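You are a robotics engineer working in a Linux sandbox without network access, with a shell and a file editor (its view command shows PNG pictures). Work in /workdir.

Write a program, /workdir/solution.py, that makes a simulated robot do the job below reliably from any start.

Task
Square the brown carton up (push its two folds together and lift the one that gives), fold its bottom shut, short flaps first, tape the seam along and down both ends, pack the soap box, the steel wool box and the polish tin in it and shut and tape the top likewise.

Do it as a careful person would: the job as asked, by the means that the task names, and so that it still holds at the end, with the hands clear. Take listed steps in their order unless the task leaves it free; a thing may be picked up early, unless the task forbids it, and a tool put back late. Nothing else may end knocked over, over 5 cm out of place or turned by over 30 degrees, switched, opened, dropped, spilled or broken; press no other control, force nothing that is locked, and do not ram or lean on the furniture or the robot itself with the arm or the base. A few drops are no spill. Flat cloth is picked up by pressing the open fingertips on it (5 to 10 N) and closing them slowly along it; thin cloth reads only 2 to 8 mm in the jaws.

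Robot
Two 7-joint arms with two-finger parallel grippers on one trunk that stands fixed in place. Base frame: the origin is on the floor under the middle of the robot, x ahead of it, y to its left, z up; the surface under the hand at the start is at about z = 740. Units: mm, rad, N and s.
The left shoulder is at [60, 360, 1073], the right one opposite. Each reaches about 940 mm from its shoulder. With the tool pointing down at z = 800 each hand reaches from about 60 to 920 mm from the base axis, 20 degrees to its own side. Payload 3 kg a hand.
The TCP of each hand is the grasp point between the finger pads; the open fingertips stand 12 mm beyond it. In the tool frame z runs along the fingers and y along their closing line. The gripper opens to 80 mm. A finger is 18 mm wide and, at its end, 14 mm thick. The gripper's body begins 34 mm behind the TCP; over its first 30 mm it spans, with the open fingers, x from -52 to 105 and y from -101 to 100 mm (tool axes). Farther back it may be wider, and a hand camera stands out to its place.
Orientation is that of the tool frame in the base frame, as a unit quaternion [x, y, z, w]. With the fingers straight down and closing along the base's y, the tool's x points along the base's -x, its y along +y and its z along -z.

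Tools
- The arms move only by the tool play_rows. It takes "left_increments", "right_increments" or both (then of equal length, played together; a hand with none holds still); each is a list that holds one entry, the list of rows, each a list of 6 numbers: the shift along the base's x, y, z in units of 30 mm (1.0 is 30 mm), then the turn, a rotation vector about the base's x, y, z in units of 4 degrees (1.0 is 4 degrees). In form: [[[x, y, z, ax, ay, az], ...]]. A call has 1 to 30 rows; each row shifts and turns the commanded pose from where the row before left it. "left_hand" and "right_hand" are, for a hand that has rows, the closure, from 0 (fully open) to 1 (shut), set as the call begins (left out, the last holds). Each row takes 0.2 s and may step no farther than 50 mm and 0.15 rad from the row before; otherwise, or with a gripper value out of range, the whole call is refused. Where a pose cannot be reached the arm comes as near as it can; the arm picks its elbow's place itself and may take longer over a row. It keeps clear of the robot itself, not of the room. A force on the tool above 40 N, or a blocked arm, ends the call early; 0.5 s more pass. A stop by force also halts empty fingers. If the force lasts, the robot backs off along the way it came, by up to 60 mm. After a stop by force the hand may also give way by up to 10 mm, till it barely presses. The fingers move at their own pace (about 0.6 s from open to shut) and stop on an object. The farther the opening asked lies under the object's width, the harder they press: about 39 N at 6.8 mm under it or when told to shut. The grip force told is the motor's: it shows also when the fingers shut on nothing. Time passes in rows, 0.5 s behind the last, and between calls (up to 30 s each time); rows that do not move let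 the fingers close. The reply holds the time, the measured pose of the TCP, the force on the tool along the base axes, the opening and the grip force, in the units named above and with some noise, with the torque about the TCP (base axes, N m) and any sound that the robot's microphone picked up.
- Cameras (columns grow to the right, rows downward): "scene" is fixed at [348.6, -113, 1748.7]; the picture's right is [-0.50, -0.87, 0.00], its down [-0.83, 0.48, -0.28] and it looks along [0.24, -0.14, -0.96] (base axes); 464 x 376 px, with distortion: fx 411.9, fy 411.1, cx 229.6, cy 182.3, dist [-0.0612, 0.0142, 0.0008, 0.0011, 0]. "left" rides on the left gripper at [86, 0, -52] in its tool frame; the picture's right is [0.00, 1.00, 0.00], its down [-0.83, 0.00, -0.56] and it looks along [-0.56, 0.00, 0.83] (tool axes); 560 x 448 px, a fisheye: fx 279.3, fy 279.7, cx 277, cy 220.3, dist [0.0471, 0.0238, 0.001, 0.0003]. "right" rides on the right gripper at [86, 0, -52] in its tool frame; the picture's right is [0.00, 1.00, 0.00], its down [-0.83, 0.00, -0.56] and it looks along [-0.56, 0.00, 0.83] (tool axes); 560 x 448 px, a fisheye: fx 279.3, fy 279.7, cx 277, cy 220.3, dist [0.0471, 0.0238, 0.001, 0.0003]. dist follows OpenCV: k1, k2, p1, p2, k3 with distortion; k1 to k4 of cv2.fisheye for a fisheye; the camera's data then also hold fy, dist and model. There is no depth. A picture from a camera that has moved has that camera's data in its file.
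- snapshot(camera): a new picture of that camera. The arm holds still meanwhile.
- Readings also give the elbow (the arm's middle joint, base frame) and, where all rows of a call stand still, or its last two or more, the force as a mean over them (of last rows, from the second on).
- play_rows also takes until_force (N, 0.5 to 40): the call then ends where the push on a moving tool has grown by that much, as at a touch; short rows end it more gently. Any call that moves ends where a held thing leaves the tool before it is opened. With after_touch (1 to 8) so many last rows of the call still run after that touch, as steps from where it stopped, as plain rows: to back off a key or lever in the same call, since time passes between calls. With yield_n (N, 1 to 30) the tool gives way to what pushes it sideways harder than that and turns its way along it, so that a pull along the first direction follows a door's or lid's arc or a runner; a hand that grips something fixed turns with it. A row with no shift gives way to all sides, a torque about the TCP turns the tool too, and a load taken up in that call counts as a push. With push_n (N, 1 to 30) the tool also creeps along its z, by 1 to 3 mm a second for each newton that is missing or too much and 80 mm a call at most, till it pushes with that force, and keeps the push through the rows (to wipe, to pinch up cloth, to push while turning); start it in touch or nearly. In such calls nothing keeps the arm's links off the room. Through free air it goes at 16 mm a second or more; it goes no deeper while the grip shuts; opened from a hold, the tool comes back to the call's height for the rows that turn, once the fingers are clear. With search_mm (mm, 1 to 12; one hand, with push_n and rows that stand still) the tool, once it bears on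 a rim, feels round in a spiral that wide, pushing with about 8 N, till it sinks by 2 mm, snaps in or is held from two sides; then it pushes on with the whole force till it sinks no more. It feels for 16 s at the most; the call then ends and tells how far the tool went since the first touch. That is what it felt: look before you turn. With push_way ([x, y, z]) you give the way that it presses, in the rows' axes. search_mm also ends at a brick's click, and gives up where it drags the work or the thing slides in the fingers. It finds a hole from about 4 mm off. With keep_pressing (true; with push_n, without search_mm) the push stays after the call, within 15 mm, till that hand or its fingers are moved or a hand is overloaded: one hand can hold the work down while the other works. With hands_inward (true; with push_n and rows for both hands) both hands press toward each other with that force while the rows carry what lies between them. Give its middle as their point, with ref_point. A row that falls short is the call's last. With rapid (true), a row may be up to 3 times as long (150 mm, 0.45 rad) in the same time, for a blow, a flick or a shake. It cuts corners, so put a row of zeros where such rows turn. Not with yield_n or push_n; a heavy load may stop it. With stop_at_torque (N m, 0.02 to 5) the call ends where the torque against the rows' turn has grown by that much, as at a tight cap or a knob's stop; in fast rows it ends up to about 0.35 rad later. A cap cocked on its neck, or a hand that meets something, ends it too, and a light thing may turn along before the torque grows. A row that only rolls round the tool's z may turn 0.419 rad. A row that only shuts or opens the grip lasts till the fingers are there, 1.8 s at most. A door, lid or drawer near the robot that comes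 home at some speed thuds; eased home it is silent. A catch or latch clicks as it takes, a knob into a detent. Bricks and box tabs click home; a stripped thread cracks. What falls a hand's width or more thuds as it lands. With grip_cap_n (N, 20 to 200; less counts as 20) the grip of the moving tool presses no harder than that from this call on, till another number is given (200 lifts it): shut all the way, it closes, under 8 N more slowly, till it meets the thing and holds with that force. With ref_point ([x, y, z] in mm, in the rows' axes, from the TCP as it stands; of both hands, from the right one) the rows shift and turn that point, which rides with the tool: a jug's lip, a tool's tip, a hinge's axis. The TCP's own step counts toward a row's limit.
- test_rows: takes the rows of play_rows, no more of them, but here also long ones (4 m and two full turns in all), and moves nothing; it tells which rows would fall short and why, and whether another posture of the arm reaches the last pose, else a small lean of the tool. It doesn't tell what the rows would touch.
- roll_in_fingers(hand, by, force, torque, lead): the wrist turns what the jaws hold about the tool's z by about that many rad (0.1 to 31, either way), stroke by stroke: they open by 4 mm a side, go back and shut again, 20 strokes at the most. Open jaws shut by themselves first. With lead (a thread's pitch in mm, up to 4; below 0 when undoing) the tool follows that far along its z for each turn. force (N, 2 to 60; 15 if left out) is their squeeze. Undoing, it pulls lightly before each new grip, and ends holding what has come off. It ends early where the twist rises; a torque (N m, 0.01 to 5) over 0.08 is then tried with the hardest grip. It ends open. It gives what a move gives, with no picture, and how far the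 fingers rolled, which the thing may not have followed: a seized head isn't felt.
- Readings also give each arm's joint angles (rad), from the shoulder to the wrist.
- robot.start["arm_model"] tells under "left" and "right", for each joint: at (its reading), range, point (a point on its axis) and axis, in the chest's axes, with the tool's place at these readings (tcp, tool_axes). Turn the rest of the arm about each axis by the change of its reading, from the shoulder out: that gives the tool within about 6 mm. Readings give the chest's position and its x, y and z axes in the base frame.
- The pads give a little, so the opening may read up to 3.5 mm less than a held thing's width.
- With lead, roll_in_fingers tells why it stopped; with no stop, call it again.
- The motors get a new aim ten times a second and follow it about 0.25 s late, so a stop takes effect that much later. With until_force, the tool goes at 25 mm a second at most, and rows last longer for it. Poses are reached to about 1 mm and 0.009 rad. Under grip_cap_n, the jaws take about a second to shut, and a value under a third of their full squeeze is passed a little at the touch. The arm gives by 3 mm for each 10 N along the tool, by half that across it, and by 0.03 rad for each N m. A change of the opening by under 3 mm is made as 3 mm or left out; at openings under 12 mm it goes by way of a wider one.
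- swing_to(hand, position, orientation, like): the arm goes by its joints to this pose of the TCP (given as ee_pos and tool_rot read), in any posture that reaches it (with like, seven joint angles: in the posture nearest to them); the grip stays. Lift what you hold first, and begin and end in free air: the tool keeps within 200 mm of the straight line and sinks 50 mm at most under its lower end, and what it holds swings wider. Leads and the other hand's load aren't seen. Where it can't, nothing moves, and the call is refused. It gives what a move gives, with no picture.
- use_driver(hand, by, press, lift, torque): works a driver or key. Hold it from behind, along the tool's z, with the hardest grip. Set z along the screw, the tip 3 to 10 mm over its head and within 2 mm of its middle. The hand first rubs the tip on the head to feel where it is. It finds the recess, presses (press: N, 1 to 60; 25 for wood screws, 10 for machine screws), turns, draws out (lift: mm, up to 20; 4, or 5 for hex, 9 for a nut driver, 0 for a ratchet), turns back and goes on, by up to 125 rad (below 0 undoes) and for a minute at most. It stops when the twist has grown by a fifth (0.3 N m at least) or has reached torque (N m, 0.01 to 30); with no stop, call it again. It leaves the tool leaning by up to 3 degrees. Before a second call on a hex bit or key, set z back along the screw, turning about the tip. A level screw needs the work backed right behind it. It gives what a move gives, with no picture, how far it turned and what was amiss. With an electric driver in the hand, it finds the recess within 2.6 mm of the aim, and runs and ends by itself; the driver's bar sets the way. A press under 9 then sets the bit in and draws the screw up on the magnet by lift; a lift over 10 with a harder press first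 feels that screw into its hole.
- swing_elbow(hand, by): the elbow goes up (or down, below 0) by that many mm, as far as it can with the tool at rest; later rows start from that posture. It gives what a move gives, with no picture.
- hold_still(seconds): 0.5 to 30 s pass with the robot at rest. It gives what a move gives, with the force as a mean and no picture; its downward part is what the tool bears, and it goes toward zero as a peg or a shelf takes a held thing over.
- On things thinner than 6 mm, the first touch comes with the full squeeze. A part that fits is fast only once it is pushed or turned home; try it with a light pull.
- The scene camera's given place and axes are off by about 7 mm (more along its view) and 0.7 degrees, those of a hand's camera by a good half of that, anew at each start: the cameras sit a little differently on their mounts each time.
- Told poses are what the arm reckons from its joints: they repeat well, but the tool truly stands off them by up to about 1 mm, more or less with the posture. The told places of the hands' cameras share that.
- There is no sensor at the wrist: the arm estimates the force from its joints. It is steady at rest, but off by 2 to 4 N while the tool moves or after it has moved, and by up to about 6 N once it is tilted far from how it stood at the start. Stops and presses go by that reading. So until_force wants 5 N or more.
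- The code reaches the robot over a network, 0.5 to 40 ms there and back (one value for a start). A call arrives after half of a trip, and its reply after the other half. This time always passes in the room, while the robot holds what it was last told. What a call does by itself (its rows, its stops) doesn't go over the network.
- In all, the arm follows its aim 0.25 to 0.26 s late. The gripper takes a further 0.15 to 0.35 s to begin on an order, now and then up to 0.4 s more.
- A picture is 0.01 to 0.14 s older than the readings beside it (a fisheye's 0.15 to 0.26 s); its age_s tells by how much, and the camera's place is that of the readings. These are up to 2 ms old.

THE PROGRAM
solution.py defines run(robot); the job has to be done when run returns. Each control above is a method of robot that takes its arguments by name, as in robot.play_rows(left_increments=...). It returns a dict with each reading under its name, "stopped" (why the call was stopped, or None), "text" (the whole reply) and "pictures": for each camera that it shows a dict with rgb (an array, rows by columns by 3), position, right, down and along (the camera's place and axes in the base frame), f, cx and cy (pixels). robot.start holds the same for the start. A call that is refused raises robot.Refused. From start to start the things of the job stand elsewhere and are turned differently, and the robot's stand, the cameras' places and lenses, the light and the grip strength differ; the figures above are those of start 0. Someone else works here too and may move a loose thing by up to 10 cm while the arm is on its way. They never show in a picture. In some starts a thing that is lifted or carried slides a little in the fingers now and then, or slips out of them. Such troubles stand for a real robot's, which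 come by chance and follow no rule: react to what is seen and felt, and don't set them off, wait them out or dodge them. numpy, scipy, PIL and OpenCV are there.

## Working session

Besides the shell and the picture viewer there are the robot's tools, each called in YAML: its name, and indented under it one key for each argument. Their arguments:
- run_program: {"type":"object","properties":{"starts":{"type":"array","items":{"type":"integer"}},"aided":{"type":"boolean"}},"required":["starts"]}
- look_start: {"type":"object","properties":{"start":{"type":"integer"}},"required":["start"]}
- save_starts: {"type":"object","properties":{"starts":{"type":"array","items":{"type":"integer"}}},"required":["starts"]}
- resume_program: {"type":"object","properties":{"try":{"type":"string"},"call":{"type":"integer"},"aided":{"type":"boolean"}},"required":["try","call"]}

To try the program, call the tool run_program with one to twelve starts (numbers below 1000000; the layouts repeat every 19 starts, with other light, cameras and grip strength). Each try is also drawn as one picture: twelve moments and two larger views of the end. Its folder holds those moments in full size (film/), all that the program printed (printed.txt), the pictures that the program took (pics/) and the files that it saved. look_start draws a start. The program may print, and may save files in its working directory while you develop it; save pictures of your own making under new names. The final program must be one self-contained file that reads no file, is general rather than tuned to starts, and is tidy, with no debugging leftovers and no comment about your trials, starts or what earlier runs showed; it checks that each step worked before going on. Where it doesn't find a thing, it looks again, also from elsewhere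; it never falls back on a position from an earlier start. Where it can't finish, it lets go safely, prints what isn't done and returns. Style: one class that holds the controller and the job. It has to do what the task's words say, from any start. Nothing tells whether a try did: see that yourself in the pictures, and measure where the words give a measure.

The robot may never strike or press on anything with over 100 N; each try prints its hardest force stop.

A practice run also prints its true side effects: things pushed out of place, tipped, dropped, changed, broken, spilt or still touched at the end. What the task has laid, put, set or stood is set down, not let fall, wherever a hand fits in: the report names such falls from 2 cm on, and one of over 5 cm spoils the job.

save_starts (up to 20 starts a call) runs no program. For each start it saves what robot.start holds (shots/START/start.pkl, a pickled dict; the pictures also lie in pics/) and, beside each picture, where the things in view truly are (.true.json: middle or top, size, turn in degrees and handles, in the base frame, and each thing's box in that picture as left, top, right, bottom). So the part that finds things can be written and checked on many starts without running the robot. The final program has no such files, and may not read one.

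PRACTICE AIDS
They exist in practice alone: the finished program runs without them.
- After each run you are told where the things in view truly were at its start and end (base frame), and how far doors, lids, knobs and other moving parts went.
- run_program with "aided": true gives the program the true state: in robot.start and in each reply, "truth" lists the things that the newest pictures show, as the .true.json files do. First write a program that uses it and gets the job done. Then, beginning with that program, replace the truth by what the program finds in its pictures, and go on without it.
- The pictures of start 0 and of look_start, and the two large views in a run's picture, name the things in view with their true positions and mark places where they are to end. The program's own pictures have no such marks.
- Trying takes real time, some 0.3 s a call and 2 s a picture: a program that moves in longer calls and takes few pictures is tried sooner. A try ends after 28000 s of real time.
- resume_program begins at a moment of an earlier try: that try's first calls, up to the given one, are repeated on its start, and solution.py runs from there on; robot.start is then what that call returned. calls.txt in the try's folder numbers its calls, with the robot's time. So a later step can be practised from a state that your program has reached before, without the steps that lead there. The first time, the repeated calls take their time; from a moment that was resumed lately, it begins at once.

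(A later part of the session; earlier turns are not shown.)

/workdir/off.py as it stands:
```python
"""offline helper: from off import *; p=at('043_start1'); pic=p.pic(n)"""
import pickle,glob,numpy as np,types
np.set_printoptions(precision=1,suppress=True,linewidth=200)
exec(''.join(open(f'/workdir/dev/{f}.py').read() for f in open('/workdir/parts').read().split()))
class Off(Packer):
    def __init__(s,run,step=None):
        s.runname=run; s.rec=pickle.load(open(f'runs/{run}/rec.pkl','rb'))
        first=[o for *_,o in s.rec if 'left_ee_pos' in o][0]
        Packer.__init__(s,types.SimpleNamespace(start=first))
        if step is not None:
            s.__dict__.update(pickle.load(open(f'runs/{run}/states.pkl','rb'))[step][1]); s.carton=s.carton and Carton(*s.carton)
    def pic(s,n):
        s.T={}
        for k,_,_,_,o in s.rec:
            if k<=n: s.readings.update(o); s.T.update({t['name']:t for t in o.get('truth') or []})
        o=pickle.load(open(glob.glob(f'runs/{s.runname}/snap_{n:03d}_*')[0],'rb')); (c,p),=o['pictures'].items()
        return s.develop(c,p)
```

```bash
cd /workdir && cat dev/e3.py dev/e4.py dev/y_dev.py mm.py t20.py tl.py; ls; ls runs 2>/dev/null | tail -30
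```

```text
def restore(robot, run, step, n):
    tap = Tap(robot, n); p = Dev(tap); aim = p.aim
    _, saved, T = pickle.load(open('/workdir/runs/%s/states.pkl' % run, 'rb'))[step]
    p.__dict__.update(saved); p.carton = p.carton and Carton(*p.carton); p.aim = aim; tap.T = {**T, **tap.T}; tap.tag = 'seal'
    return p, tap


def run(robot):
    p, tap = restore(robot, '074_start86', 6, 143)
    p.gun_home = pickle.load(open('/workdir/runs/074_start86/states.pkl', 'rb'))[7][1]['gun_home']; p.held['right'] = 'tape gun', p.gun_home
    rec = pickle.load(open('/workdir/runs/074_start86/rec.pkl', 'rb'))
    p.aim = {**p.holding(-48, 0, 26, 60, 6), 'right': p.gun_at(*GUN_READY)}
    try:
        p.tape(); p.stow_gun(); p.stand_by(p.rim + 193); p.locate(flaps=SHUT); p.inspect_tape(); log('DONE')
    except Exception as e: log('FAILED', traceback.format_exc()[-300:])
    pickle.dump(tap.rec, open('rec.pkl', 'wb'))
    pickle.dump({k: (tap.n, {k: v and tuple(v) if k == 'carton' else v for k, v in p.__dict__.items() if k not in ('robot', 'readings')}, tap.T) for k in (6, 7)}, open('states.pkl', 'wb'))
TRIES = 4


# ======================================================================== development harness
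import pickle, os, time, traceback
np.set_printoptions(precision=1, suppress=True, linewidth=250)


class Tap:
    """wraps the robot: numbers and records every call"""
    def __init__(s, robot, n=0):
        s._r = robot; s.start = robot.start; s.Refused = robot.Refused; s.n = n; s.tag = ''; s.rec = []; s.T = {}; s.o = dict(robot.start); s.take(robot.start); s.owner = None
    def take(s, o):
        s.o.update(o)
        for t in o.get('truth') or []: s.T[t['name']] = t
    def __getattr__(s, name):
        f = getattr(s._r, name)
        def g(**k):
            s.n += 1
            try: o = f(**k)
            except s.Refused as e:
                log('   REFUSED@%d' % s.n, name, e); raise
            s.take(o)
            s.rec.append((s.n, s.tag, name, k, {a: b for a, b in o.items() if a != 'pictures'}))
            if name == 'snapshot':
                c = k['camera']; pickle.dump(o, open('snap_%03d_%s.pkl' % (s.n, c), 'wb'))
            elif name != 'test_rows': s.state(o)
            return o
        return g
    def state(s, o):
        T = {t['name']: t for t in o.get('truth') or []}; c = T.get('brown carton')
        t = '%s @%d ' % (s.tag[:9], s.n)
        for h in HANDS:
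            q = np.array(o[h + '_joint angles']); lim = np.array(LIM); m = np.minimum(q - lim[:, 0], lim[:, 1] - q)
            t += '%s F%s w%.0f%s ' % (h[0].upper(), str(np.round(o[h + '_force']).astype(int).tolist()).replace(' ', ''), o[h + '_width'], ' j%d:%.2f' % (m.argmin() + 1, m.min()) if m.min() < 0.2 else '')
        if c: t += '| %s y%.0f t%s ' % (str([int(v) for v in c['centre']]).replace(' ', ''), c.get('yaw'), c.get('tilt'))
        g = lambda *ns: ','.join('%d' % T['brown carton ' + n]['now'] if 'brown carton ' + n in T else '?' for n in ns)
        t += 'B' + g(*[a + ' bottom flap' for a in ('back', 'front', 'left', 'right')]) + ' T' + g(*[a + ' top flap' for a in ('back', 'front', 'left', 'right')]) + ' W' + g('left wall')
        log(t)
        for l in o['text'].split('\n'):
            if not l.startswith(('left_', 'right_', 'chest', 't:', 'left joints', 'right joints', 'stops so', 'head pan')): log('   note:', l[:300])
LIM = [[-2.86234, 2.86234], [-1.72788, 1.72788], [-2.86234, 2.86234], [0.10472, 3.03687], [-2.86234, 2.86234], [-0.57596, 3.12414], [-3.64774, 2.07694]]


def log(*a):
    with open('log.txt', 'a') as f: print(*a, file=f)


def true_state(T):
    try:
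        f, b = (np.array(T[n]['centre'], float) for n in ('brown carton', 'brown carton back wall'))
        return (f + b) / 2, T['brown carton']['yaw'] if abs(f[2] - b[2]) > 5 else bearing(f - b) + 90
    except KeyError: return np.zeros(3), 0


class Dev(Packer):
    def find(s, name, hand):
        Packer.find(s, name, hand); c, y = s.places[name]; T = s.robot.T; o = ''
        t = T.get({'tape roll': 'red tape gun', 'gun handle': 'red tape gun', 'flat carton': 'brown carton'}.get(name, name))
        if t:
            off = {'tape roll': (38, 7.5, 0), 'gun handle': (-88.5, -16.5, 0), 'flat carton': (75, 0, 0)}.get(name, (0, 0, 0))
            o = 'err %s %.1f' % ((c - t['centre'] - turn(Z, t['yaw']) @ off)[:2], wrap(y - t['yaw'], 180) * ('tin' not in name and 'roll' not in name))
        log('   found', name, c[:2], '%.0f' % y, o)
    def measure(s, pictures, expected):
        k, m = Packer.measure(s, pictures, expected); o = ''
        if 'brown carton back wall' in s.robot.T:
            c, y = true_state(s.robot.T); o = 'err %s %.1f' % ((k.centre - c)[:2], wrap(k.yaw - y, 180))
        log('   measured', k.stance, k.centre[:2], 'y%.1f s%.1f' % (k.yaw, k.skew), np.round(k.flaps), 'm%.2f' % m, o); return k, m
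    def calibrate(s):
        Packer.calibrate(s); log('   mounts', s.mounts['left'], s.mounts['right'], s.carton.skew.round(1), (s.carton.centre - true_state(s.robot.T)[0])[:2] if s.robot.T else '')
    def survey(s):
        Packer.survey(s); log('   spot', s.spot, 'missing', set(LOOKS) - set(s.places), 'aside', *[v[:2] for v in s.aside.values()])
    def feel(s, *a):
        r = Packer.feel(s, *a); log('   felt', r - a[:2]); return r
    def find_fallen(s, name):
        Packer.find_fallen(s, name); log('   fallen', name, *s.places[name], s.robot.T.get(name, {}).get('centre'), s.robot.T.get(name, {}).get('tilt'))
    def look_inside(s, name):
        a = Packer.look_inside(s, name); log('   inside', name, a and round(a)); return a
    def handle_in_fingers(s):
        m = Packer.handle_in_fingers(s); b = getattr(s, 'hm', m); s.hm = m; log('   handle', m.sum(), 'changed %.3f' % ((m ^ b).sum() / m.sum()), 'end row', np.nonzero(m.sum(1) > 20)[0].max()); return m
    def tape_contrast(s, p, a, u):
        v = Packer.tape_contrast(s, p, a, u); s.tc[a, u] = max(v, s.tc.get((a, u), 0)); return v
    def inspect_tape(s):
        s.tc = {}
        try: Packer.inspect_tape(s)
        finally: log('   contrast', *['%.0f' % (100 * v) for v in s.tc.values()])
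    def back_off(s, hands):
        import sys; log('TROUBLE', sys.exc_info()[1]); s.robot.snapshot(camera='scene'); Packer.back_off(s, hands)


def drive(robot, cls, resume=None, first=0, last=99):
    states = {}; tap = Tap(robot); p = cls(tap)
    if resume:
        states = pickle.load(open('/workdir/runs/%s_start%s/states.pkl' % (resume, os.getcwd().split('start')[-1].split('_')[0]), 'rb'))
        tap.n, saved, T = states[first]; p.__dict__.update(saved); p.carton = p.carton and Carton(*p.carton); tap.T = {**T, **tap.T}
    try:
        for i, (_, f, *a) in enumerate(p.steps()):
            if i < first: continue
            states[i] = pickle.loads(pickle.dumps((tap.n, {k: v and tuple(v) if k == 'carton' else v for k, v in p.__dict__.items() if k not in ('robot', 'readings')}, tap.T)))
            log('== step %d %s %s after call %d t=%.0f' % (i, f.__name__, a, tap.n, tap.o['t']))
            if i > last: break
            tap.tag = f.__name__
            p.attempt(f, *a)
        else: log('== step 99 DONE t=%.0f' % tap.o['t'])
    except Exception as e:
        log('FAILED', traceback.format_exc()[-900:] if not isinstance(e, Trouble) else e)
    pickle.dump(states, open('states.pkl', 'wb')); pickle.dump(tap.rec, open('rec.pkl', 'wb'))
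    return p


def _sg(s, pictures):
    r = Packer.sight_gun(s, pictures); t = s.robot.T.get('red tape gun', {}); log('   gun', r[0], (r[1] * 100).round(), 'true', t.get('centre'), t.get('handles'), t.get('yaw'), t.get('tilt')); return r
Dev.sight_gun = _sg
from off import *
import sys
for n,_,name,k,o in Off(sys.argv[1]).rec:
    if int(sys.argv[2])<=n<=int(sys.argv[3]) and name=='play_rows': print(n,'F%.1f'%(np.array(o['right_force'])@heading(15)),'M%.2f'%(np.array(o['right_moment'])@heading(105)),'w',o['right_width'],o.get('heard',''))
from off import *
import sys
rows=[]
for run in sys.argv[1:]:
    p=Off(run,7); n7=pickle.load(open(f'runs/{run}/states.pkl','rb'))[7][0]
    sn=[n for n,_,name,k,o in p.rec if name=='snapshot' and k['camera']=='left' and n<=n7][-2:]; L=[]
    for side,n in zip((1,-1),sn):
        q=p.pic(n); pts=np.array([[p.at(side*113.5,a,p.rim+1.75-u) for a in np.arange(-85,85,0.8)] for u in np.arange(-10,115,0.8)])
        im=cv2.remap(q['rgb'][...,::-1],p.project(q,pts).astype(np.float32),None,1).astype(float); im=np.clip((im-im[40:].mean((0,1)))*4+128,0,255).astype(np.uint8)
        for u in range(0,101,20): cv2.line(im,(50,int((u+10)/.8)),(66,int((u+10)/.8)),(0,255,255))
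        L.append(im)
    rows.append(np.vstack(L))
cv2.imwrite('v/a.png',np.hstack(rows))
"""tl.py RUN... : tape lengths down both ends, from final-build pictures"""
from offp import *
import sys,os
for run in sys.argv[1:]:
    p=P(run); fs=sorted(os.path.basename(f)[:-5] for f in glob.glob(f'runs/{run}/pics/*.json')); ns=[(int(f[:3]),f[4:]) for f in fs]
    for i in range(len(ns)-5):
        w=ns[i:i+6]
        if [c for _,c in w]==['left','right','left','right','left','left'] and [n-w[0][0] for n,_ in w][:4]==[0,1,2,3] and w[5][0]-w[0][0]<10:
            pics=[p.pic(w[0][0],w[1][0]),p.pic(w[1][0])]
            st='bottom up' if p.pose('left')[0][2]>1080 else 'upright'
            k,m=p.measure(pics,Carton(np.array([p.pose('left')[0][0]+85,10,740.]),15,st,0,SHUT)); p.carton=k; o=[]
            for side,(n,_) in zip((1,-1),w[4:]):
                q=p.pic(n); c=np.array([p.tape_contrast(q,side*114,-u) for u in range(8,90)]); lev=np.median(c[:20])
                o.append((8+int(np.argmax(np.convolve(c,np.ones(3)/3,'same')[1:]<lev/2))+1,int(lev*100)))
            print(run,w[0][0],st,'far %s near %s'%tuple(o))
__pycache__
cam.py
chk
cs.py
dev
dv.py
ed.py
ev.py
g.py
gf.py
gl.py
gw.py
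ikcmp.py
jl.py
kin.py
lay.py
legs.py
lg
ll
ll.py
ls.py
m1.py
m2.py
mk.sh
mm.py
mock.py
off.py
offp.py
old
parts
pc.py
pics
pk.py
pq.py
pt.py
pv.py
pw.py
rol.py
rs
runs
sc2.py
scan.py
sd.py
sf.py
shots
sl.py
solution.py
start0
sv.py
t.py
t1.py
t10.py
t11.py
t12.py
t13.py
t14.py
t15.py
t16.py
t17.py
t18.py
t19.py
t2.py
t20.py
t3.py
t4.py
t5.py
t6.py
t7.py
t8.py
t9.py
tab.py
tg.py
tg2.py
tg3.py
tl.py
tr.py
v
071_start67
071_start68
071_start69
071_start70
071_start71
071_start72
071_start73
071_start74
071_start75
071_start84
072_start76
072_start77
072_start78
072_start79
072_start80
072_start81
072_start82
072_start83
072_start85
072_start86
073_start80
074_start101
074_start102
074_start103
074_start104
074_start105
074_start106
074_start86
075_start86
076_start86
```

```bash
cd /workdir && for r in 074_start86 075_start86 076_start86; do echo $r; python3 mm.py $r 143 158; done; for r in 074_start101 074_start102; do echo $r; grep -n "felt" runs/$r/log.txt | head -3; done
```

```text
074_start86
143 F-0.6 M0.51 w 22.1 
144 F-1.3 M0.59 w 22.1 
145 F-0.9 M0.59 w 22.1 
146 F-0.9 M0.59 w 22.1 
147 F4.5 M-0.04 w 22.1 
148 F5.0 M-0.05 w 22.4 
149 F4.2 M-0.13 w 22.6 rip
150 F-0.1 M0.54 w 22.1 
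151 F-0.2 M0.53 w 22.1 
152 F-0.9 M0.55 w 22.1 rip
153 F1.6 M0.25 w 22.1 rip
154 F0.2 M0.36 w 22.1 
155 F0.9 M0.32 w 22.1 
156 F1.3 M0.16 w 22.1 rip, rip, rip, rip, rip
157 F0.4 M0.69 w 22.1 
158 F0.5 M0.67 w 22.1 
075_start86
144 F-0.7 M0.52 w 22.1 
145 F-0.1 M0.55 w 22.1 
146 F-0.4 M0.65 w 22.1 
147 F-0.4 M0.65 w 22.1 
148 F3.6 M-0.07 w 22.1 
149 F4.1 M-0.10 w 22.4 
150 F3.7 M-0.12 w 22.7 
151 F4.5 M-0.14 w 22.9 
152 F5.2 M-0.16 w 23.4 
153 F4.4 M-0.16 w 23.7 
154 F3.7 M-0.23 w 24.0 
155 F4.5 M-0.24 w 24.2 
156 F2.1 M0.14 w 22.6 rip
157 F0.7 M0.58 w 22.1 
158 F0.6 M0.58 w 22.1 
076_start86
144 F-0.7 M0.52 w 22.1 
145 F-0.1 M0.55 w 22.1 
146 F-0.4 M0.65 w 22.1 
147 F-0.4 M0.65 w 22.1 
148 F3.5 M-0.07 w 22.1 
149 F4.0 M-0.11 w 22.4 
150 F1.6 M0.02 w 22.6 
151 F1.9 M-0.09 w 22.6 
152 F1.2 M-0.04 w 22.7 
153 F1.2 M-0.09 w 22.9 
154 F1.6 M0.08 w 22.7 rip
155 F0.7 M0.64 w 22.1 
156 F0.3 M0.63 w 22.1 
157 F-1.2 M0.64 w 22.1 rip
158 F1.8 M0.33 w 22.1 rip
074_start101
074_start102
```

```bash
cd /workdir && cat dev/c_see.py dev/b_motion.py | head -500; cat dev/z_final.py
```

```text
    # ---------------------------------------------------------------- pictures

    def look(self, *cameras):
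        """Takes pictures, by default with both hands."""
        return [self.develop(camera, self.robot.snapshot(camera=camera)['pictures'][camera])
                for camera in cameras or HANDS]

    def develop(self, camera, picture):
        """Adds the tint (log red/green, log blue/green, log brightness, less the table's) and the hands as boxes."""
        logs = np.log(cv2.GaussianBlur(np.asarray(picture['rgb'], np.float32), (0, 0), 0.8) + 12)
        tint = np.dstack([logs[..., 0] - logs[..., 1], logs[..., 2] - logs[..., 1], logs.mean(2)])
        pixels = tint[:300:4, 40:-40:4].reshape(-1, 3)
        pixels = pixels[pixels[:, 2] > np.percentile(pixels[:, 2], 80) - 0.7]
        table = np.array([0.02, -0.08, 0.0])
        for reach in (0.22, 0.14, 0.08, 0.06):
            alike = np.linalg.norm(pixels[:, :2] - table[:2], axis=1) < reach
            if alike.sum() > 50:
                table = np.median(pixels[alike], 0)
        hands = []
        for hand in HANDS:
            p, rot = self.pose(hand)
            finger = self.width(hand) / 2 + 16
            for centre, half in (((0, 0, -70), (33, 105, 38)), ((0, 0, -200), (52, 52, 92)),
                                 ((0, finger, -11), (13, 19, 26)), ((0, -finger, -11), (13, 19, 26))):
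                hands.append((p + rot @ centre, rot, np.array(half)))
        return {**picture, 'camera': camera, 'tint': (tint - table).astype(np.float32), 'hands': hands}

    def eye(self, picture, mounts=None):
        """The camera's pose, corrected for how it sits on its mount."""
        mount = (mounts or self.mounts)[picture['camera']]
        axes = np.column_stack([picture['right'], picture['down'], picture['along']])
        return picture['position'] + axes @ mount[:3], axes @ cv2.Rodrigues(np.radians(mount[3:]))[0]

    def project(self, picture, points, mounts=None):
        position, axes = self.eye(picture, mounts)
        x, y, z = np.moveaxis((points - position) @ axes, -1, 0)
        k = picture['dist']
        if picture['model'] == 'fisheye':
            radius = np.hypot(x, y) + 1e-9
            angle = np.arctan2(radius, z)
            scale = angle * np.polyval([*k[3::-1], 1], np.minimum(angle, 1.3) ** 2) / radius
        else:
            z = np.maximum(z, 1)
            scale = np.polyval([k[1], k[0], 1], np.minimum((x * x + y * y) / z ** 2, 1)) / z
        return np.stack([picture['f'] * scale * x + picture['cx'], picture['fy'] * scale * y + picture['cy']], -1)

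    def visible(self, picture, points, boxes=()):
        """Tells which points lie in the picture with no hand and no box (centre, axes, half size) before them."""
        position = self.eye(picture)[0]
        size = np.array(picture['tint'].shape[1::-1])
        off = self.project(picture, points) - size / 2
        seen = (np.abs(off) < size / 2 - 4).all(-1) & (np.linalg.norm(off, axis=-1) < 0.56 * size[0])
        short = 1 - 0.5 / np.linalg.norm(points - position, axis=-1)
        for centre, axes, half in [*boxes, *picture['hands']]:
            start, way = (position - centre) @ axes, (points - position) @ axes + 1e-9
            cuts = np.array([(-half - start) / way, (half - start) / way])
            enters, leaves = cuts.min(0).max(-1), cuts.max(0).min(-1)
            seen &= (enters > leaves) | (enters > short) | (leaves < 0)
        return seen

    @staticmethod
    def sample(picture, pixels):
        return cv2.remap(picture['tint'], pixels.astype(np.float32), None, cv2.INTER_LINEAR)

    def tint_at(self, picture, points):
        return self.sample(picture, self.project(picture, points))

    @staticmethod
    def coloured(tint, colour):
        hue, tolerance, least, most = colour
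        saturation = np.hypot(tint[..., 0], tint[..., 1])
        return (np.abs(wrap(bearing(tint) - hue)) < tolerance) & (saturation > least) & (saturation < most)

    # ---------------------------------------------------------------- finding things

    def patches(self, picture, plane, colour, least_width, paler=1):
        """The outlines of a colour's patches, as they seem to lie in a level plane."""
        cell = plane[1, 0, 0] - plane[0, 0, 0]
        mask = self.coloured(self.tint_at(picture, plane) * paler, colour).astype(np.uint8)
        for operation, width in ((cv2.MORPH_CLOSE, 9), (cv2.MORPH_OPEN, least_width)):
            mask = cv2.morphologyEx(mask, operation, cv2.getStructuringElement(cv2.MORPH_ELLIPSE, (int(width / cell) | 1,) * 2))
        return [plane[patch[:, 0, 1], patch[:, 0, 0]] for patch in cv2.findContours(mask, cv2.RETR_EXTERNAL, cv2.CHAIN_APPROX_SIMPLE)[0]]

    def sight(self, name, pictures, around=(600, 0, TABLE), reach=(400, 800)):
        """Fits a thing's outline to each patch of its colour. Returns the best (place, yaw), if one fits."""
        colour, shape = LOOKS[name]
        cell = max(reach) / 260
        top = around[2] + shape[:, 2].max()
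        plane = lattice(*[np.arange(mid - half, mid + half, cell) for mid, half in zip(around, reach)], top)
        ways = ring(1).T
        size = area(shape) ** 0.5
        best, least = None, 3 + size / 20 + np.ptp(shape[:, 2]) / 10
        for picture, paler in itertools.product(pictures, (1, 0.72)):
            position = self.eye(picture)[0]

            def misfit(guess, extent):
                rays = shape @ turn(Z, guess[2]).T + [*guess[:2], around[2]] - position
                return ((position + rays * (top - position[2]) / rays[:, 2:]) @ ways).max(0) - extent

            for patch in self.patches(picture, plane, colour, size / 10, paler):
                if not 0.6 < area(patch) ** 0.5 / size < 2:
                    continue
                seen = (patch @ ways).max(0)
                middle = 2 * (ways * seen).mean(1)[:2]
                guesses = [[*middle - 2 * (ways * misfit([*middle, yaw], seen)).mean(1)[:2], yaw] for yaw in range(0, 180, 15)]
                fit = least_squares(misfit, min(guesses, key=lambda guess: np.abs(misfit(guess, seen)).sum()),
                                    loss='soft_l1', args=[seen])
                if np.abs(fit.fun).mean() < least:
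                    best, least = (np.array([*fit.x[:2], around[2]]), fit.x[2]), np.abs(fit.fun).mean()
        return best or name == 'polish tin' and self.sight_rim(pictures[0], around, reach)

    def sight_rim(self, picture, around, reach):
        """Finds the tin by its round rim: upside down it is as grey as the table."""
        width, _, height = GOODS['polish tin']
        plane = lattice(*[np.arange(mid - half, mid + half) for mid, half in zip(around, reach)], around[2] + height)
        tint = cv2.blur(self.tint_at(picture, plane), (3, 3))
        by_x, by_y = np.gradient(tint[..., 2])
        slope = by_x + 1j * by_y
        edges = slope ** 2 / (np.abs(slope) ** 2 + 2e-5)
        roundness = sum((np.roll(edges, (-round(x), -round(y)), (0, 1)) * (x - 1j * y) / (x + 1j * y)).real / 36
                        for x, y, _ in ring(width / 2 - 1)) * self.coloured(cv2.blur(tint, (31, 31)), METAL)
        top = plane.reshape(-1, 3)[roundness.argmax()]
        return (top - height * Z, 0.0) if roundness.max() > 0.75 and self.visible(picture, top) else None

    def find(self, name, hand):
        """Looks for a thing where it was last seen, then over the whole table from other places."""
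        found = name in self.places and self.sight(name, self.look(hand), self.places[name][0], (300, 300))
        for aside, inward, ahead in ((270, 0, -60), (300, -35, -20), (250, 35, -60), (280, 0, 50)):
            if not found:
                self.move(self.by(**{hand: (TABLE + 350 - self.aim[hand][0][2]) * Z}),
                          {hand: self.lookout(hand, 350, aside, inward, ahead)})
                found = self.sight(name, self.look(hand, 'scene'))
        if not found:
            self.places.pop(name, None)
            raise Trouble(f'the {name} is nowhere to be seen')
        self.places[name] = found

    def find_fallen(self, name):
        """Finds a good that fell. It may rest on something: it lies at the height at which two views agree."""
        self.find(name, 'left')
        place, pictures = self.places[name][0], []
        for side in (-70, 70):
            self.move({'left': (place + [-10, side, 240], DOWN)})
            pictures += self.look('left')
        pairs = [[self.sight(name, [picture], place + rise * Z, (200, 200)) for picture in pictures] for rise in range(0, 45, 7)]
        self.places[name] = min(filter(all, pairs), key=lambda pair: np.linalg.norm(pair[0][0] - pair[1][0]),
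                                default=[self.places[name]])[0]

    def sight_gun(self, pictures):
        """Finds the tape gun however it rests. Returns the tail end of its handle and the way from there to its roll."""
        plane = lattice(np.arange(50, 1100, 2), np.arange(-900, 450, 2), TABLE)
        sticks, handles = [[] for _ in pictures], []
        for (picture, found), paler in itertools.product(zip(pictures, sticks), (1, 1.6)):
            for patch in self.patches(picture, plane, RED, 12, paler):
                middle, sides, angle = cv2.minAreaRect(patch[:, :2].astype(np.float32))
                if max(sides) > max(90, 1.7 * min(sides)):
                    half = (max(sides) / 2 - 3) * heading(angle + 90 * np.argmax(sides))
                    rays = [(self.eye(picture)[0], [*middle, TABLE] + end * half) for end in (-1, 1)]
                    found += [rays, rays[::-1]]
        for two_views in itertools.combinations(sticks, 2):
            for pair in itertools.product(*two_views):
                tail, neck = (crossing(rays) for rays in zip(*pair))
                if 90 < np.linalg.norm(neck - tail) < 160:
                    handles.append((tail, neck))
        if not handles:
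            raise Trouble('the tape gun is nowhere to be seen')
        boards = self.boards(self.carton._replace(flaps=SHUT))

        def resting(tail, neck):
            """Unless the handle lies on the carton, the roll is on the table."""
            middle = (tail + neck) / 2
            roll_heights = np.array([TABLE + 29, middle[2] if middle[2] > TABLE + self.rim else TABLE + 56])
            rise = np.clip(unit(neck - tail)[2], *(roll_heights - middle[2]) / (TAIL_TO_ROLL - 65))
            way = unit(heading(bearing(neck - tail)) * max(1 - rise ** 2, 0.1) ** 0.5 + rise * Z)
            return middle - 65 * way, way

        def shows(points, colour):
            return np.mean([self.coloured(self.tint_at(picture, points), colour) & self.visible(picture, points, boards)
                            for picture in pictures])

        def likeness(handle):
            tail, way = resting(*handle)
            roll = np.array([tail + TAIL_TO_ROLL * way + ring(radius) for radius in range(10, 70, 10)])
            return shows(np.linspace(*handle, 12)[None], RED) + (shows(roll, RED) + shows(roll, TAPE)) * np.mean(roll[..., 0] > self.edge)

        return resting(*self.fit_handle(pictures, boards, *max(handles, key=likeness)))

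    def fit_handle(self, pictures, boards, tail, neck):
        """Shifts the handle's ends till the pictures are red within it and not around it."""
        def sleeves(ends, *radii):
            rings = np.hstack([[ring(radius, k)[::2] for k in np.linspace(-50 - radius, 62, 20)] for radius in radii])
            return (ends[:3] + ends[3:]) / 2 + rings @ tool(ends[3:] - ends[:3], Z).T

        def misfit(ends):
            points = sleeves(ends, 9, 14, 24)
            return sum(self.coloured(1.2 * self.tint_at(picture, points), RED)[seen].sum(0) @ np.repeat([-1, -1, 1.5], 18)
                       for picture, seen in zip(pictures, in_view))

        best = np.r_[tail, neck]
        for reach in (25, -25, 12):
            in_view = [self.visible(picture, sleeves(best, 14), boards).all(1) for picture in pictures]
            simplex = best + reach * np.eye(7, 6)
            best = minimize(misfit, best, method='Nelder-Mead', options={'initial_simplex': simplex, 'xatol': 1, 'fatol': 4}).x
        return best[:3], best[3:]

    def survey(self):
        """Finds the things and the table's free part, and chooses where to work and where the goods wait."""
        self.stand_by(350, aside=170, inward=0, ahead=-60)
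        pictures = self.look()
        self.move({'left': self.lookout('left', 350, 380, 0, -40), 'right': self.lookout('right', 350, 310, 0, -40)})
        pictures += self.look(*HANDS, 'scene')
        self.places = {name: found for name in LOOKS if (found := self.sight(name, pictures))}
        for name in ('tape roll', 'gun handle', *GOODS):
            if name not in self.places:
                self.find(name, 'left' if name in GOODS else 'right')
        self.rightmost = self.places['gun handle'][0][1] - 25  # beyond the gun there is a wall

        cells = lattice(np.arange(250, 850, 4), np.arange(-150, 750, 4), TABLE)
        seen, taken = np.zeros((2, *cells.shape[:2]), bool)
        for picture in pictures[0], pictures[2]:
            tint, visible = self.tint_at(picture, cells), self.visible(picture, cells)
            seen |= visible
            taken |= visible & ~(self.coloured(cv2.blur(tint, (3, 3)), GREY) & (tint[..., 2] > -0.9))
        count, labels = cv2.connectedComponents((seen & ~taken).astype(np.uint8), connectivity=4)
        if count < 2:
            raise Trouble('the table is not to be seen')
        free = labels == np.bincount(labels[labels > 0]).argmax()
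        self.edge = np.percentile(cells[free.argmax(0), 0, 0][free.any(0)], 20)
        self.spot = np.maximum(HANDY_SPOT, (self.edge + HALF_L) * X)
        self.flat_spot = np.maximum(self.spot - HALF_W * Y, [self.edge + HALF_TUBE + 28, self.places['tape roll'][0][1] + 375, 0])

        room = cv2.distanceTransform(np.pad(free, 1).astype(np.uint8), cv2.DIST_L2, 5)[1:-1, 1:-1] * 4
        spots = cells[(room > 68) & (cells[..., 0] > 435) & (cells[..., 1] > self.flat_spot[1] + 415)]
        chosen = []
        for _ in GOODS:
            if not len(spots):
                raise Trouble('there is no room to put the goods aside')
            chosen.append(spots[np.argmin(spots @ [0.3, 1, 0])])
            spots = spots[np.linalg.norm(spots - chosen[-1], axis=1) > 120]
        self.aside = min((dict(zip(GOODS, order)) for order in itertools.permutations(chosen)),
                         key=lambda aside: sum(np.square(aside[name] - self.places[name][0]).sum() for name in GOODS))

    # ---------------------------------------------------------------- measuring the carton

    @staticmethod
    def boards(carton):
        """The carton as boxes: the wall, the flap in work and the other flap of each side."""
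        parts = []
        for k, angle in enumerate(carton.flaps):
            middle, out, half, height = ((HALF_L * X, heading(-carton.skew), HALF_W, SHORT_WALL) if k < 2 else
                                         (HALF_W * heading(90 - carton.skew), Y, HALF_L, LONG_WALL))
            middle, out = (-1) ** k * (middle + out * BOARD / 2), (-1) ** k * out
            hinge = np.array([-out[1], out[0], 0])
            parts.append((middle, [hinge, out, Z], (half, BOARD / 2, height / 2)))
            for up, bend in ((Z, angle), (-Z, 90 if carton.stance == 'upright' else 0)):
                way, normal = up * cos(bend) - out * sin(bend), up * sin(bend) + out * cos(bend)
                parts.append((middle + (up * height + way * FLAP) / 2, [hinge, normal, way], (half - 3, BOARD / 2, FLAP / 2)))
        frame = turn(Z, carton.yaw) @ STANCES[carton.stance]
        boxes = [(frame @ centre, frame @ np.transpose(axes), np.array(half)) for centre, axes, half in parts]
        lowest = min(centre[2] - np.abs(axes[2]) @ half for centre, axes, half in boxes)
        return [(carton.centre + centre - lowest * Z, axes, half) for centre, axes, half in boxes]

    def silhouettes(self, pictures, carton):
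        """Draws the carton as each picture would show it, at half size."""
        outlines = np.array([centre + BORDER * half @ axes.T for centre, axes, half in self.boards(carton)])
        masks = np.zeros((len(pictures), *pictures[0]['tint'][::2, ::2, 0].shape), np.uint8)
        for picture, mask in zip(pictures, masks):
            for outline in (self.project(picture, outlines) * 8).astype(np.int32):
                cv2.fillPoly(mask, [outline], 1, shift=4)
        return masks

    def edges(self, pictures, models, only=range(12)):
        """Follows the visible edges of the first model (carton, cameras' mounts).

        Returns for points on them how strong an edge the pictures show at ACROSS pixels from there,
        and by how many pixels that way the same points lie in the other models.
        """
        boxes = self.boards(models[0][0])
        board, local = [], []
        for k, (axis, other), side, face in itertools.product(only, ((X, Z), (Z, X)), (-1, 1), (-Y, Y)):
            half = boxes[k][2]
            for place in np.linspace(-1, 1, int(half @ axis / 5))[1:-1]:
                point = (place * axis + side * other) * half
                board.append(k)
                local.append([point + face * half, point + face * half + axis, point + 6 * side * other])

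        def points(boards):
            centres, axes = (np.array([box[i] for box in boards])[board] for i in (0, 1))
            return centres + np.einsum('nij,nkj->kni', axes, local)

        here, onward, beyond = points(boxes)
        others = [(points(self.boards(carton))[0], mounts) for carton, mounts in models]
        joined = np.any([(np.abs((beyond - centre) @ axes) < half).all(1) for centre, axes, half in boxes], 0)
        strengths, shifts = [np.zeros((1, len(ACROSS)))], [np.zeros((1, len(models)))]
        for picture in pictures:
            seen = self.visible(picture, here, boxes) & ~joined
            if seen.any():
                pixels, further = self.project(picture, np.array([here[seen], onward[seen]]), models[0][1])
                normal = (further - pixels)[:, ::-1] * [1, -1] / np.linalg.norm(further - pixels, axis=1)[:, None]
                before, after = (self.sample(picture, pixels[:, None] + (ACROSS[:, None] + d) * normal[:, None])
                                 for d in (-0.7, 0.7))
                contrast = np.square((after - before) * [20, 20, 10]).sum(2)
                strengths.append(contrast / (contrast + 1))
                shifts.append(np.transpose([((self.project(picture, there[seen], mounts) - pixels) * normal).sum(1)
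                                            for there, mounts in others]))
        return np.vstack(strengths), np.vstack(shifts)[:, 1:]

    def fit(self, pictures, model, guess, spread):
        """Finds the numbers with which the model's edges lie on the pictures'. `spread` is how unsure each guess is."""
        numbers = np.array(guess, float)
        prior = np.diag(3 / np.square(spread))
        for widths in ((5, 3), (2, 1.5)):
            strength, shift = self.edges(pictures, [model(numbers + nudge) for nudge in [0, *np.eye(len(guess)) / 10]])
            slope, change = shift * 10, np.zeros(len(guess))
            for width in np.repeat(widths, 25):
                weight = strength * np.exp(-0.5 * ((ACROSS - (slope @ change)[:, None]) / width) ** 2)
                change = np.linalg.solve((slope.T * weight.sum(1)) @ slope + prior,
                                         slope.T @ (weight @ ACROSS) + prior @ (guess - numbers))
            numbers += change
        return numbers

    def support(self, pictures, carton, only=range(12)):
        """How clearly the pictures show these boards' edges."""
        strength, _ = self.edges(pictures, [(carton, None)], only)
        return (strength[:, np.abs(ACROSS) < 2].mean(1) - strength.mean(1)).sum() / (len(strength) + 20)

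    def measure(self, pictures, expected):
        """Fits the carton's silhouette, each open flap and then all edges. Returns it and how well it matches."""
        card = np.array([self.coloured(picture['tint'][::2, ::2], BROWN_OR_TAPE) for picture in pictures]) - 0.5
        loose = (2, 3, 0, 1) if expected.stance != 'lying' and min(expected.flaps) < 89 else ()

        def shaped(x, y, yaw, skew, *flaps):
            return Carton(np.array([x, y, TABLE]), expected.yaw + wrap(yaw - expected.yaw, 180), expected.stance, skew, flaps)

        def mismatch(place):
            return -card[self.silhouettes(pictures, shaped(*place, *expected.flaps)) > 0].sum()

        def refined(place):
            numbers = np.r_[place, expected.flaps]
            for flaps in ((), loose, loose):
                for k in flaps:
                    numbers[4 + k] = max(range(-66, 106, 3), key=lambda angle: 0.03 * (abs(angle - expected.flaps[k]) < 8)
                                         + self.support(pictures, shaped(*numbers[:4 + k], angle, *numbers[5 + k:]), [3 * k + 1]))
                numbers = self.fit(pictures, lambda tried: (shaped(*tried), None), numbers, [6, 6, 3, 3] + [6 if flaps else 0.05] * 4)
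            carton = shaped(*numbers)
            masks = self.silhouettes(pictures, carton)
            around = np.array([cv2.dilate(mask, np.ones((13, 13))) - mask for mask in masks])
            return carton, ((card * masks).sum() / (masks.sum() + 1) - (card * around).sum() / (around.sum() + 1)
                            + 2 * self.support(pictures, carton))

        simplex = np.vstack([np.zeros(4), np.diag([40, 40, 15, -8])]) + [*expected.centre[:2], expected.yaw, expected.skew]
        found = refined(simplex[0])
        for twist in (0, -45, 35):
            if found[1] < CLEAR_MATCH:
                search = minimize(mismatch, simplex[0], method='Nelder-Mead',
                                  options={'initial_simplex': simplex + [0, 0, twist, 0], 'xatol': 0.7, 'fatol': 20})
                found = max(found, refined(search.x), key=lambda fitted: fitted[1])
        return found

    def locate(self, **changes):
        """Checks that the carton has changed in these ways, and measures it."""
        expected = self.carton._replace(**changes)
        carton, match = self.measure(self.look(), expected)
        if match < FAIR_MATCH:
            self.stand_by(400, aside=240, inward=30)
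            carton, match = self.measure(self.look(), expected)
        if match < FAIR_MATCH:
            raise Trouble(f'the carton is not seen {expected.stance}')
        self.carton = carton

    def calibrate(self):
        """Learns how the cameras sit on the hands: however these turn, the flat carton must show in one place."""
        def model(numbers):
            carton = self.carton._replace(centre=np.r_[numbers[:2], TABLE], yaw=numbers[2], skew=numbers[3])
            return carton, {**self.mounts, 'left': numbers[4:10], 'right': numbers[10:]}

        pictures = []
        for aside, inward, ahead in ((150, -15, -85), (150, 90, 0), (140, 40, -85)):
            self.move({hand: shifted(self.lookout(hand, 260, aside, inward, ahead), self.carton.centre - self.spot)
                       for hand in HANDS})
            pictures += self.look()
        guess = np.r_[self.carton.centre[:2], self.carton.yaw, FLAT, np.zeros(12)]
        self.carton, self.mounts = model(self.fit(pictures, model, guess, [8, 8, 3, 1] + [4, 4, 5, 0.4, 0.4, 0.4] * 2))

class Packer:
    """The controller and the job."""

    def __init__(self, robot):
        self.robot = robot
        self.readings = dict(robot.start)
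        self.aim = {hand: self.pose(hand) for hand in HANDS}
        self.mounts = {camera: np.zeros(6) for camera in (*HANDS, 'scene')}
        self.spot = self.flat_spot = HANDY_SPOT
        self.edge = self.rightmost = self.carton = self.gun_home = None
        self.places = {}
        self.aside = {}
        self.held = {}
        self.packed = set()
        self.heard = ''
        self.knocks = 0

    # ---------------------------------------------------------------- moving

    def pose(self, hand):
        return (np.array(self.readings[hand + '_ee_pos'], float),
                Rotation.from_quat(self.readings[hand + '_tool_rot']).as_matrix())

    def width(self, hand):
        return self.readings[hand + '_width']

    def call(self, control, aim, **arguments):
        """Runs a control that should bring the hands to `aim`."""
        try:
            self.readings.update(control(**arguments))
        except self.robot.Refused as refusal:
            raise Trouble(refusal) from None
        self.heard += self.readings.pop('heard', '')
        if self.readings['stopped'] or 'out of reach' in self.readings['text']:
            self.aim = {hand: self.pose(hand) for hand in HANDS}
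            self.knocks += any(words in self.readings['text'] for words in ('passed its limit', 'blocked'))
            raise Trouble(self.readings['stopped'] or 'a pose was out of reach')
        self.aim.update(aim)

    def play(self, path, grip=None, guard=None):
        """Plays one station a row. Both hands always get rows, so that a resting one keeps its push."""
        for first in range(0, len(path), 30):
            stations = [self.aim, *path[first:first + 30]]
            arguments = {hand + '_hand': float(np.clip(1 - width / 80, 0, 1)) for hand, width in (grip or {}).items()}
            if guard:
                arguments['until_force'] = guard
            for hand in HANDS:
                poses = [station[hand] for station in stations]
                arguments[hand + '_increments'] = [[
                    np.r_[(p1 - p0) / 30, Rotation.from_matrix(r1 @ r0.T).as_rotvec(degrees=True) / 4].tolist()
                    for (p0, r0), (p1, r1) in zip(poses, poses[1:])]]
            self.call(self.robot.play_rows, stations[-1], **arguments)

    def move(self, *stations, step=45, twist=8.0, rest=1, grip=None, guard=None):
        """Goes through stations ({hand: pose}) at `step` mm and `twist` degrees a row at most.

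        `grip` gives new openings. With `guard` it goes slowly, and a touch of that many N is a Trouble.
        """
        path, now = [], dict(self.aim)
        for station in stations:
            legs = {hand: (p - now[hand][0], Rotation.from_matrix(r @ now[hand][1].T).as_rotvec())
                    for hand, (p, r) in {**now, **station}.items()}
            rows = int(max(max(np.linalg.norm(d) / step, np.degrees(np.linalg.norm(w)) / twist)
                           for d, w in legs.values())) + 1
            path += [{hand: (now[hand][0] + d * t, Rotation.from_rotvec(w * t).as_matrix() @ now[hand][1])
                      for hand, (d, w) in legs.items()} for t in np.arange(1, rows + 1) / rows]
            now.update(station)
        self.play(path + [now] * rest, grip, guard)

    def by(self, **shifts):
        """The station that lies at these shifts from the hands' present aims."""
        return {hand: shifted(self.aim[hand], shift) for hand, shift in shifts.items()}

    def grip(self, hand, width):
        self.move(rest=5, grip={hand: width})

    def wait(self, seconds):
        self.move(rest=5 * seconds)

    def settle(self, hand):
        """Brings the arm back to its elbow-up posture, from which it drifts while it works."""
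        position, rot = self.aim[hand]
        self.call(self.robot.swing_to, {}, hand=hand, position=position.tolist(),
                  orientation=Rotation.from_matrix(rot).as_quat().tolist(), like=ELBOW_UP)

    def lookout(self, hand, height, aside=140, inward=40, ahead=-85):
        """A pose from which this hand's camera looks down on the work from the robot's side."""
        return self.spot + [ahead, aside * HANDS[hand], height], turn(Z, -inward * HANDS[hand]) @ DOWN

    def stand_by(self, height, hands=HANDS, **view):
        self.move({hand: self.lookout(hand, height, **view) for hand in hands}, grip={hand: 80 for hand in hands})
        for hand in hands:
            self.settle(hand)



def run(robot):
    Packer(robot).run()
```

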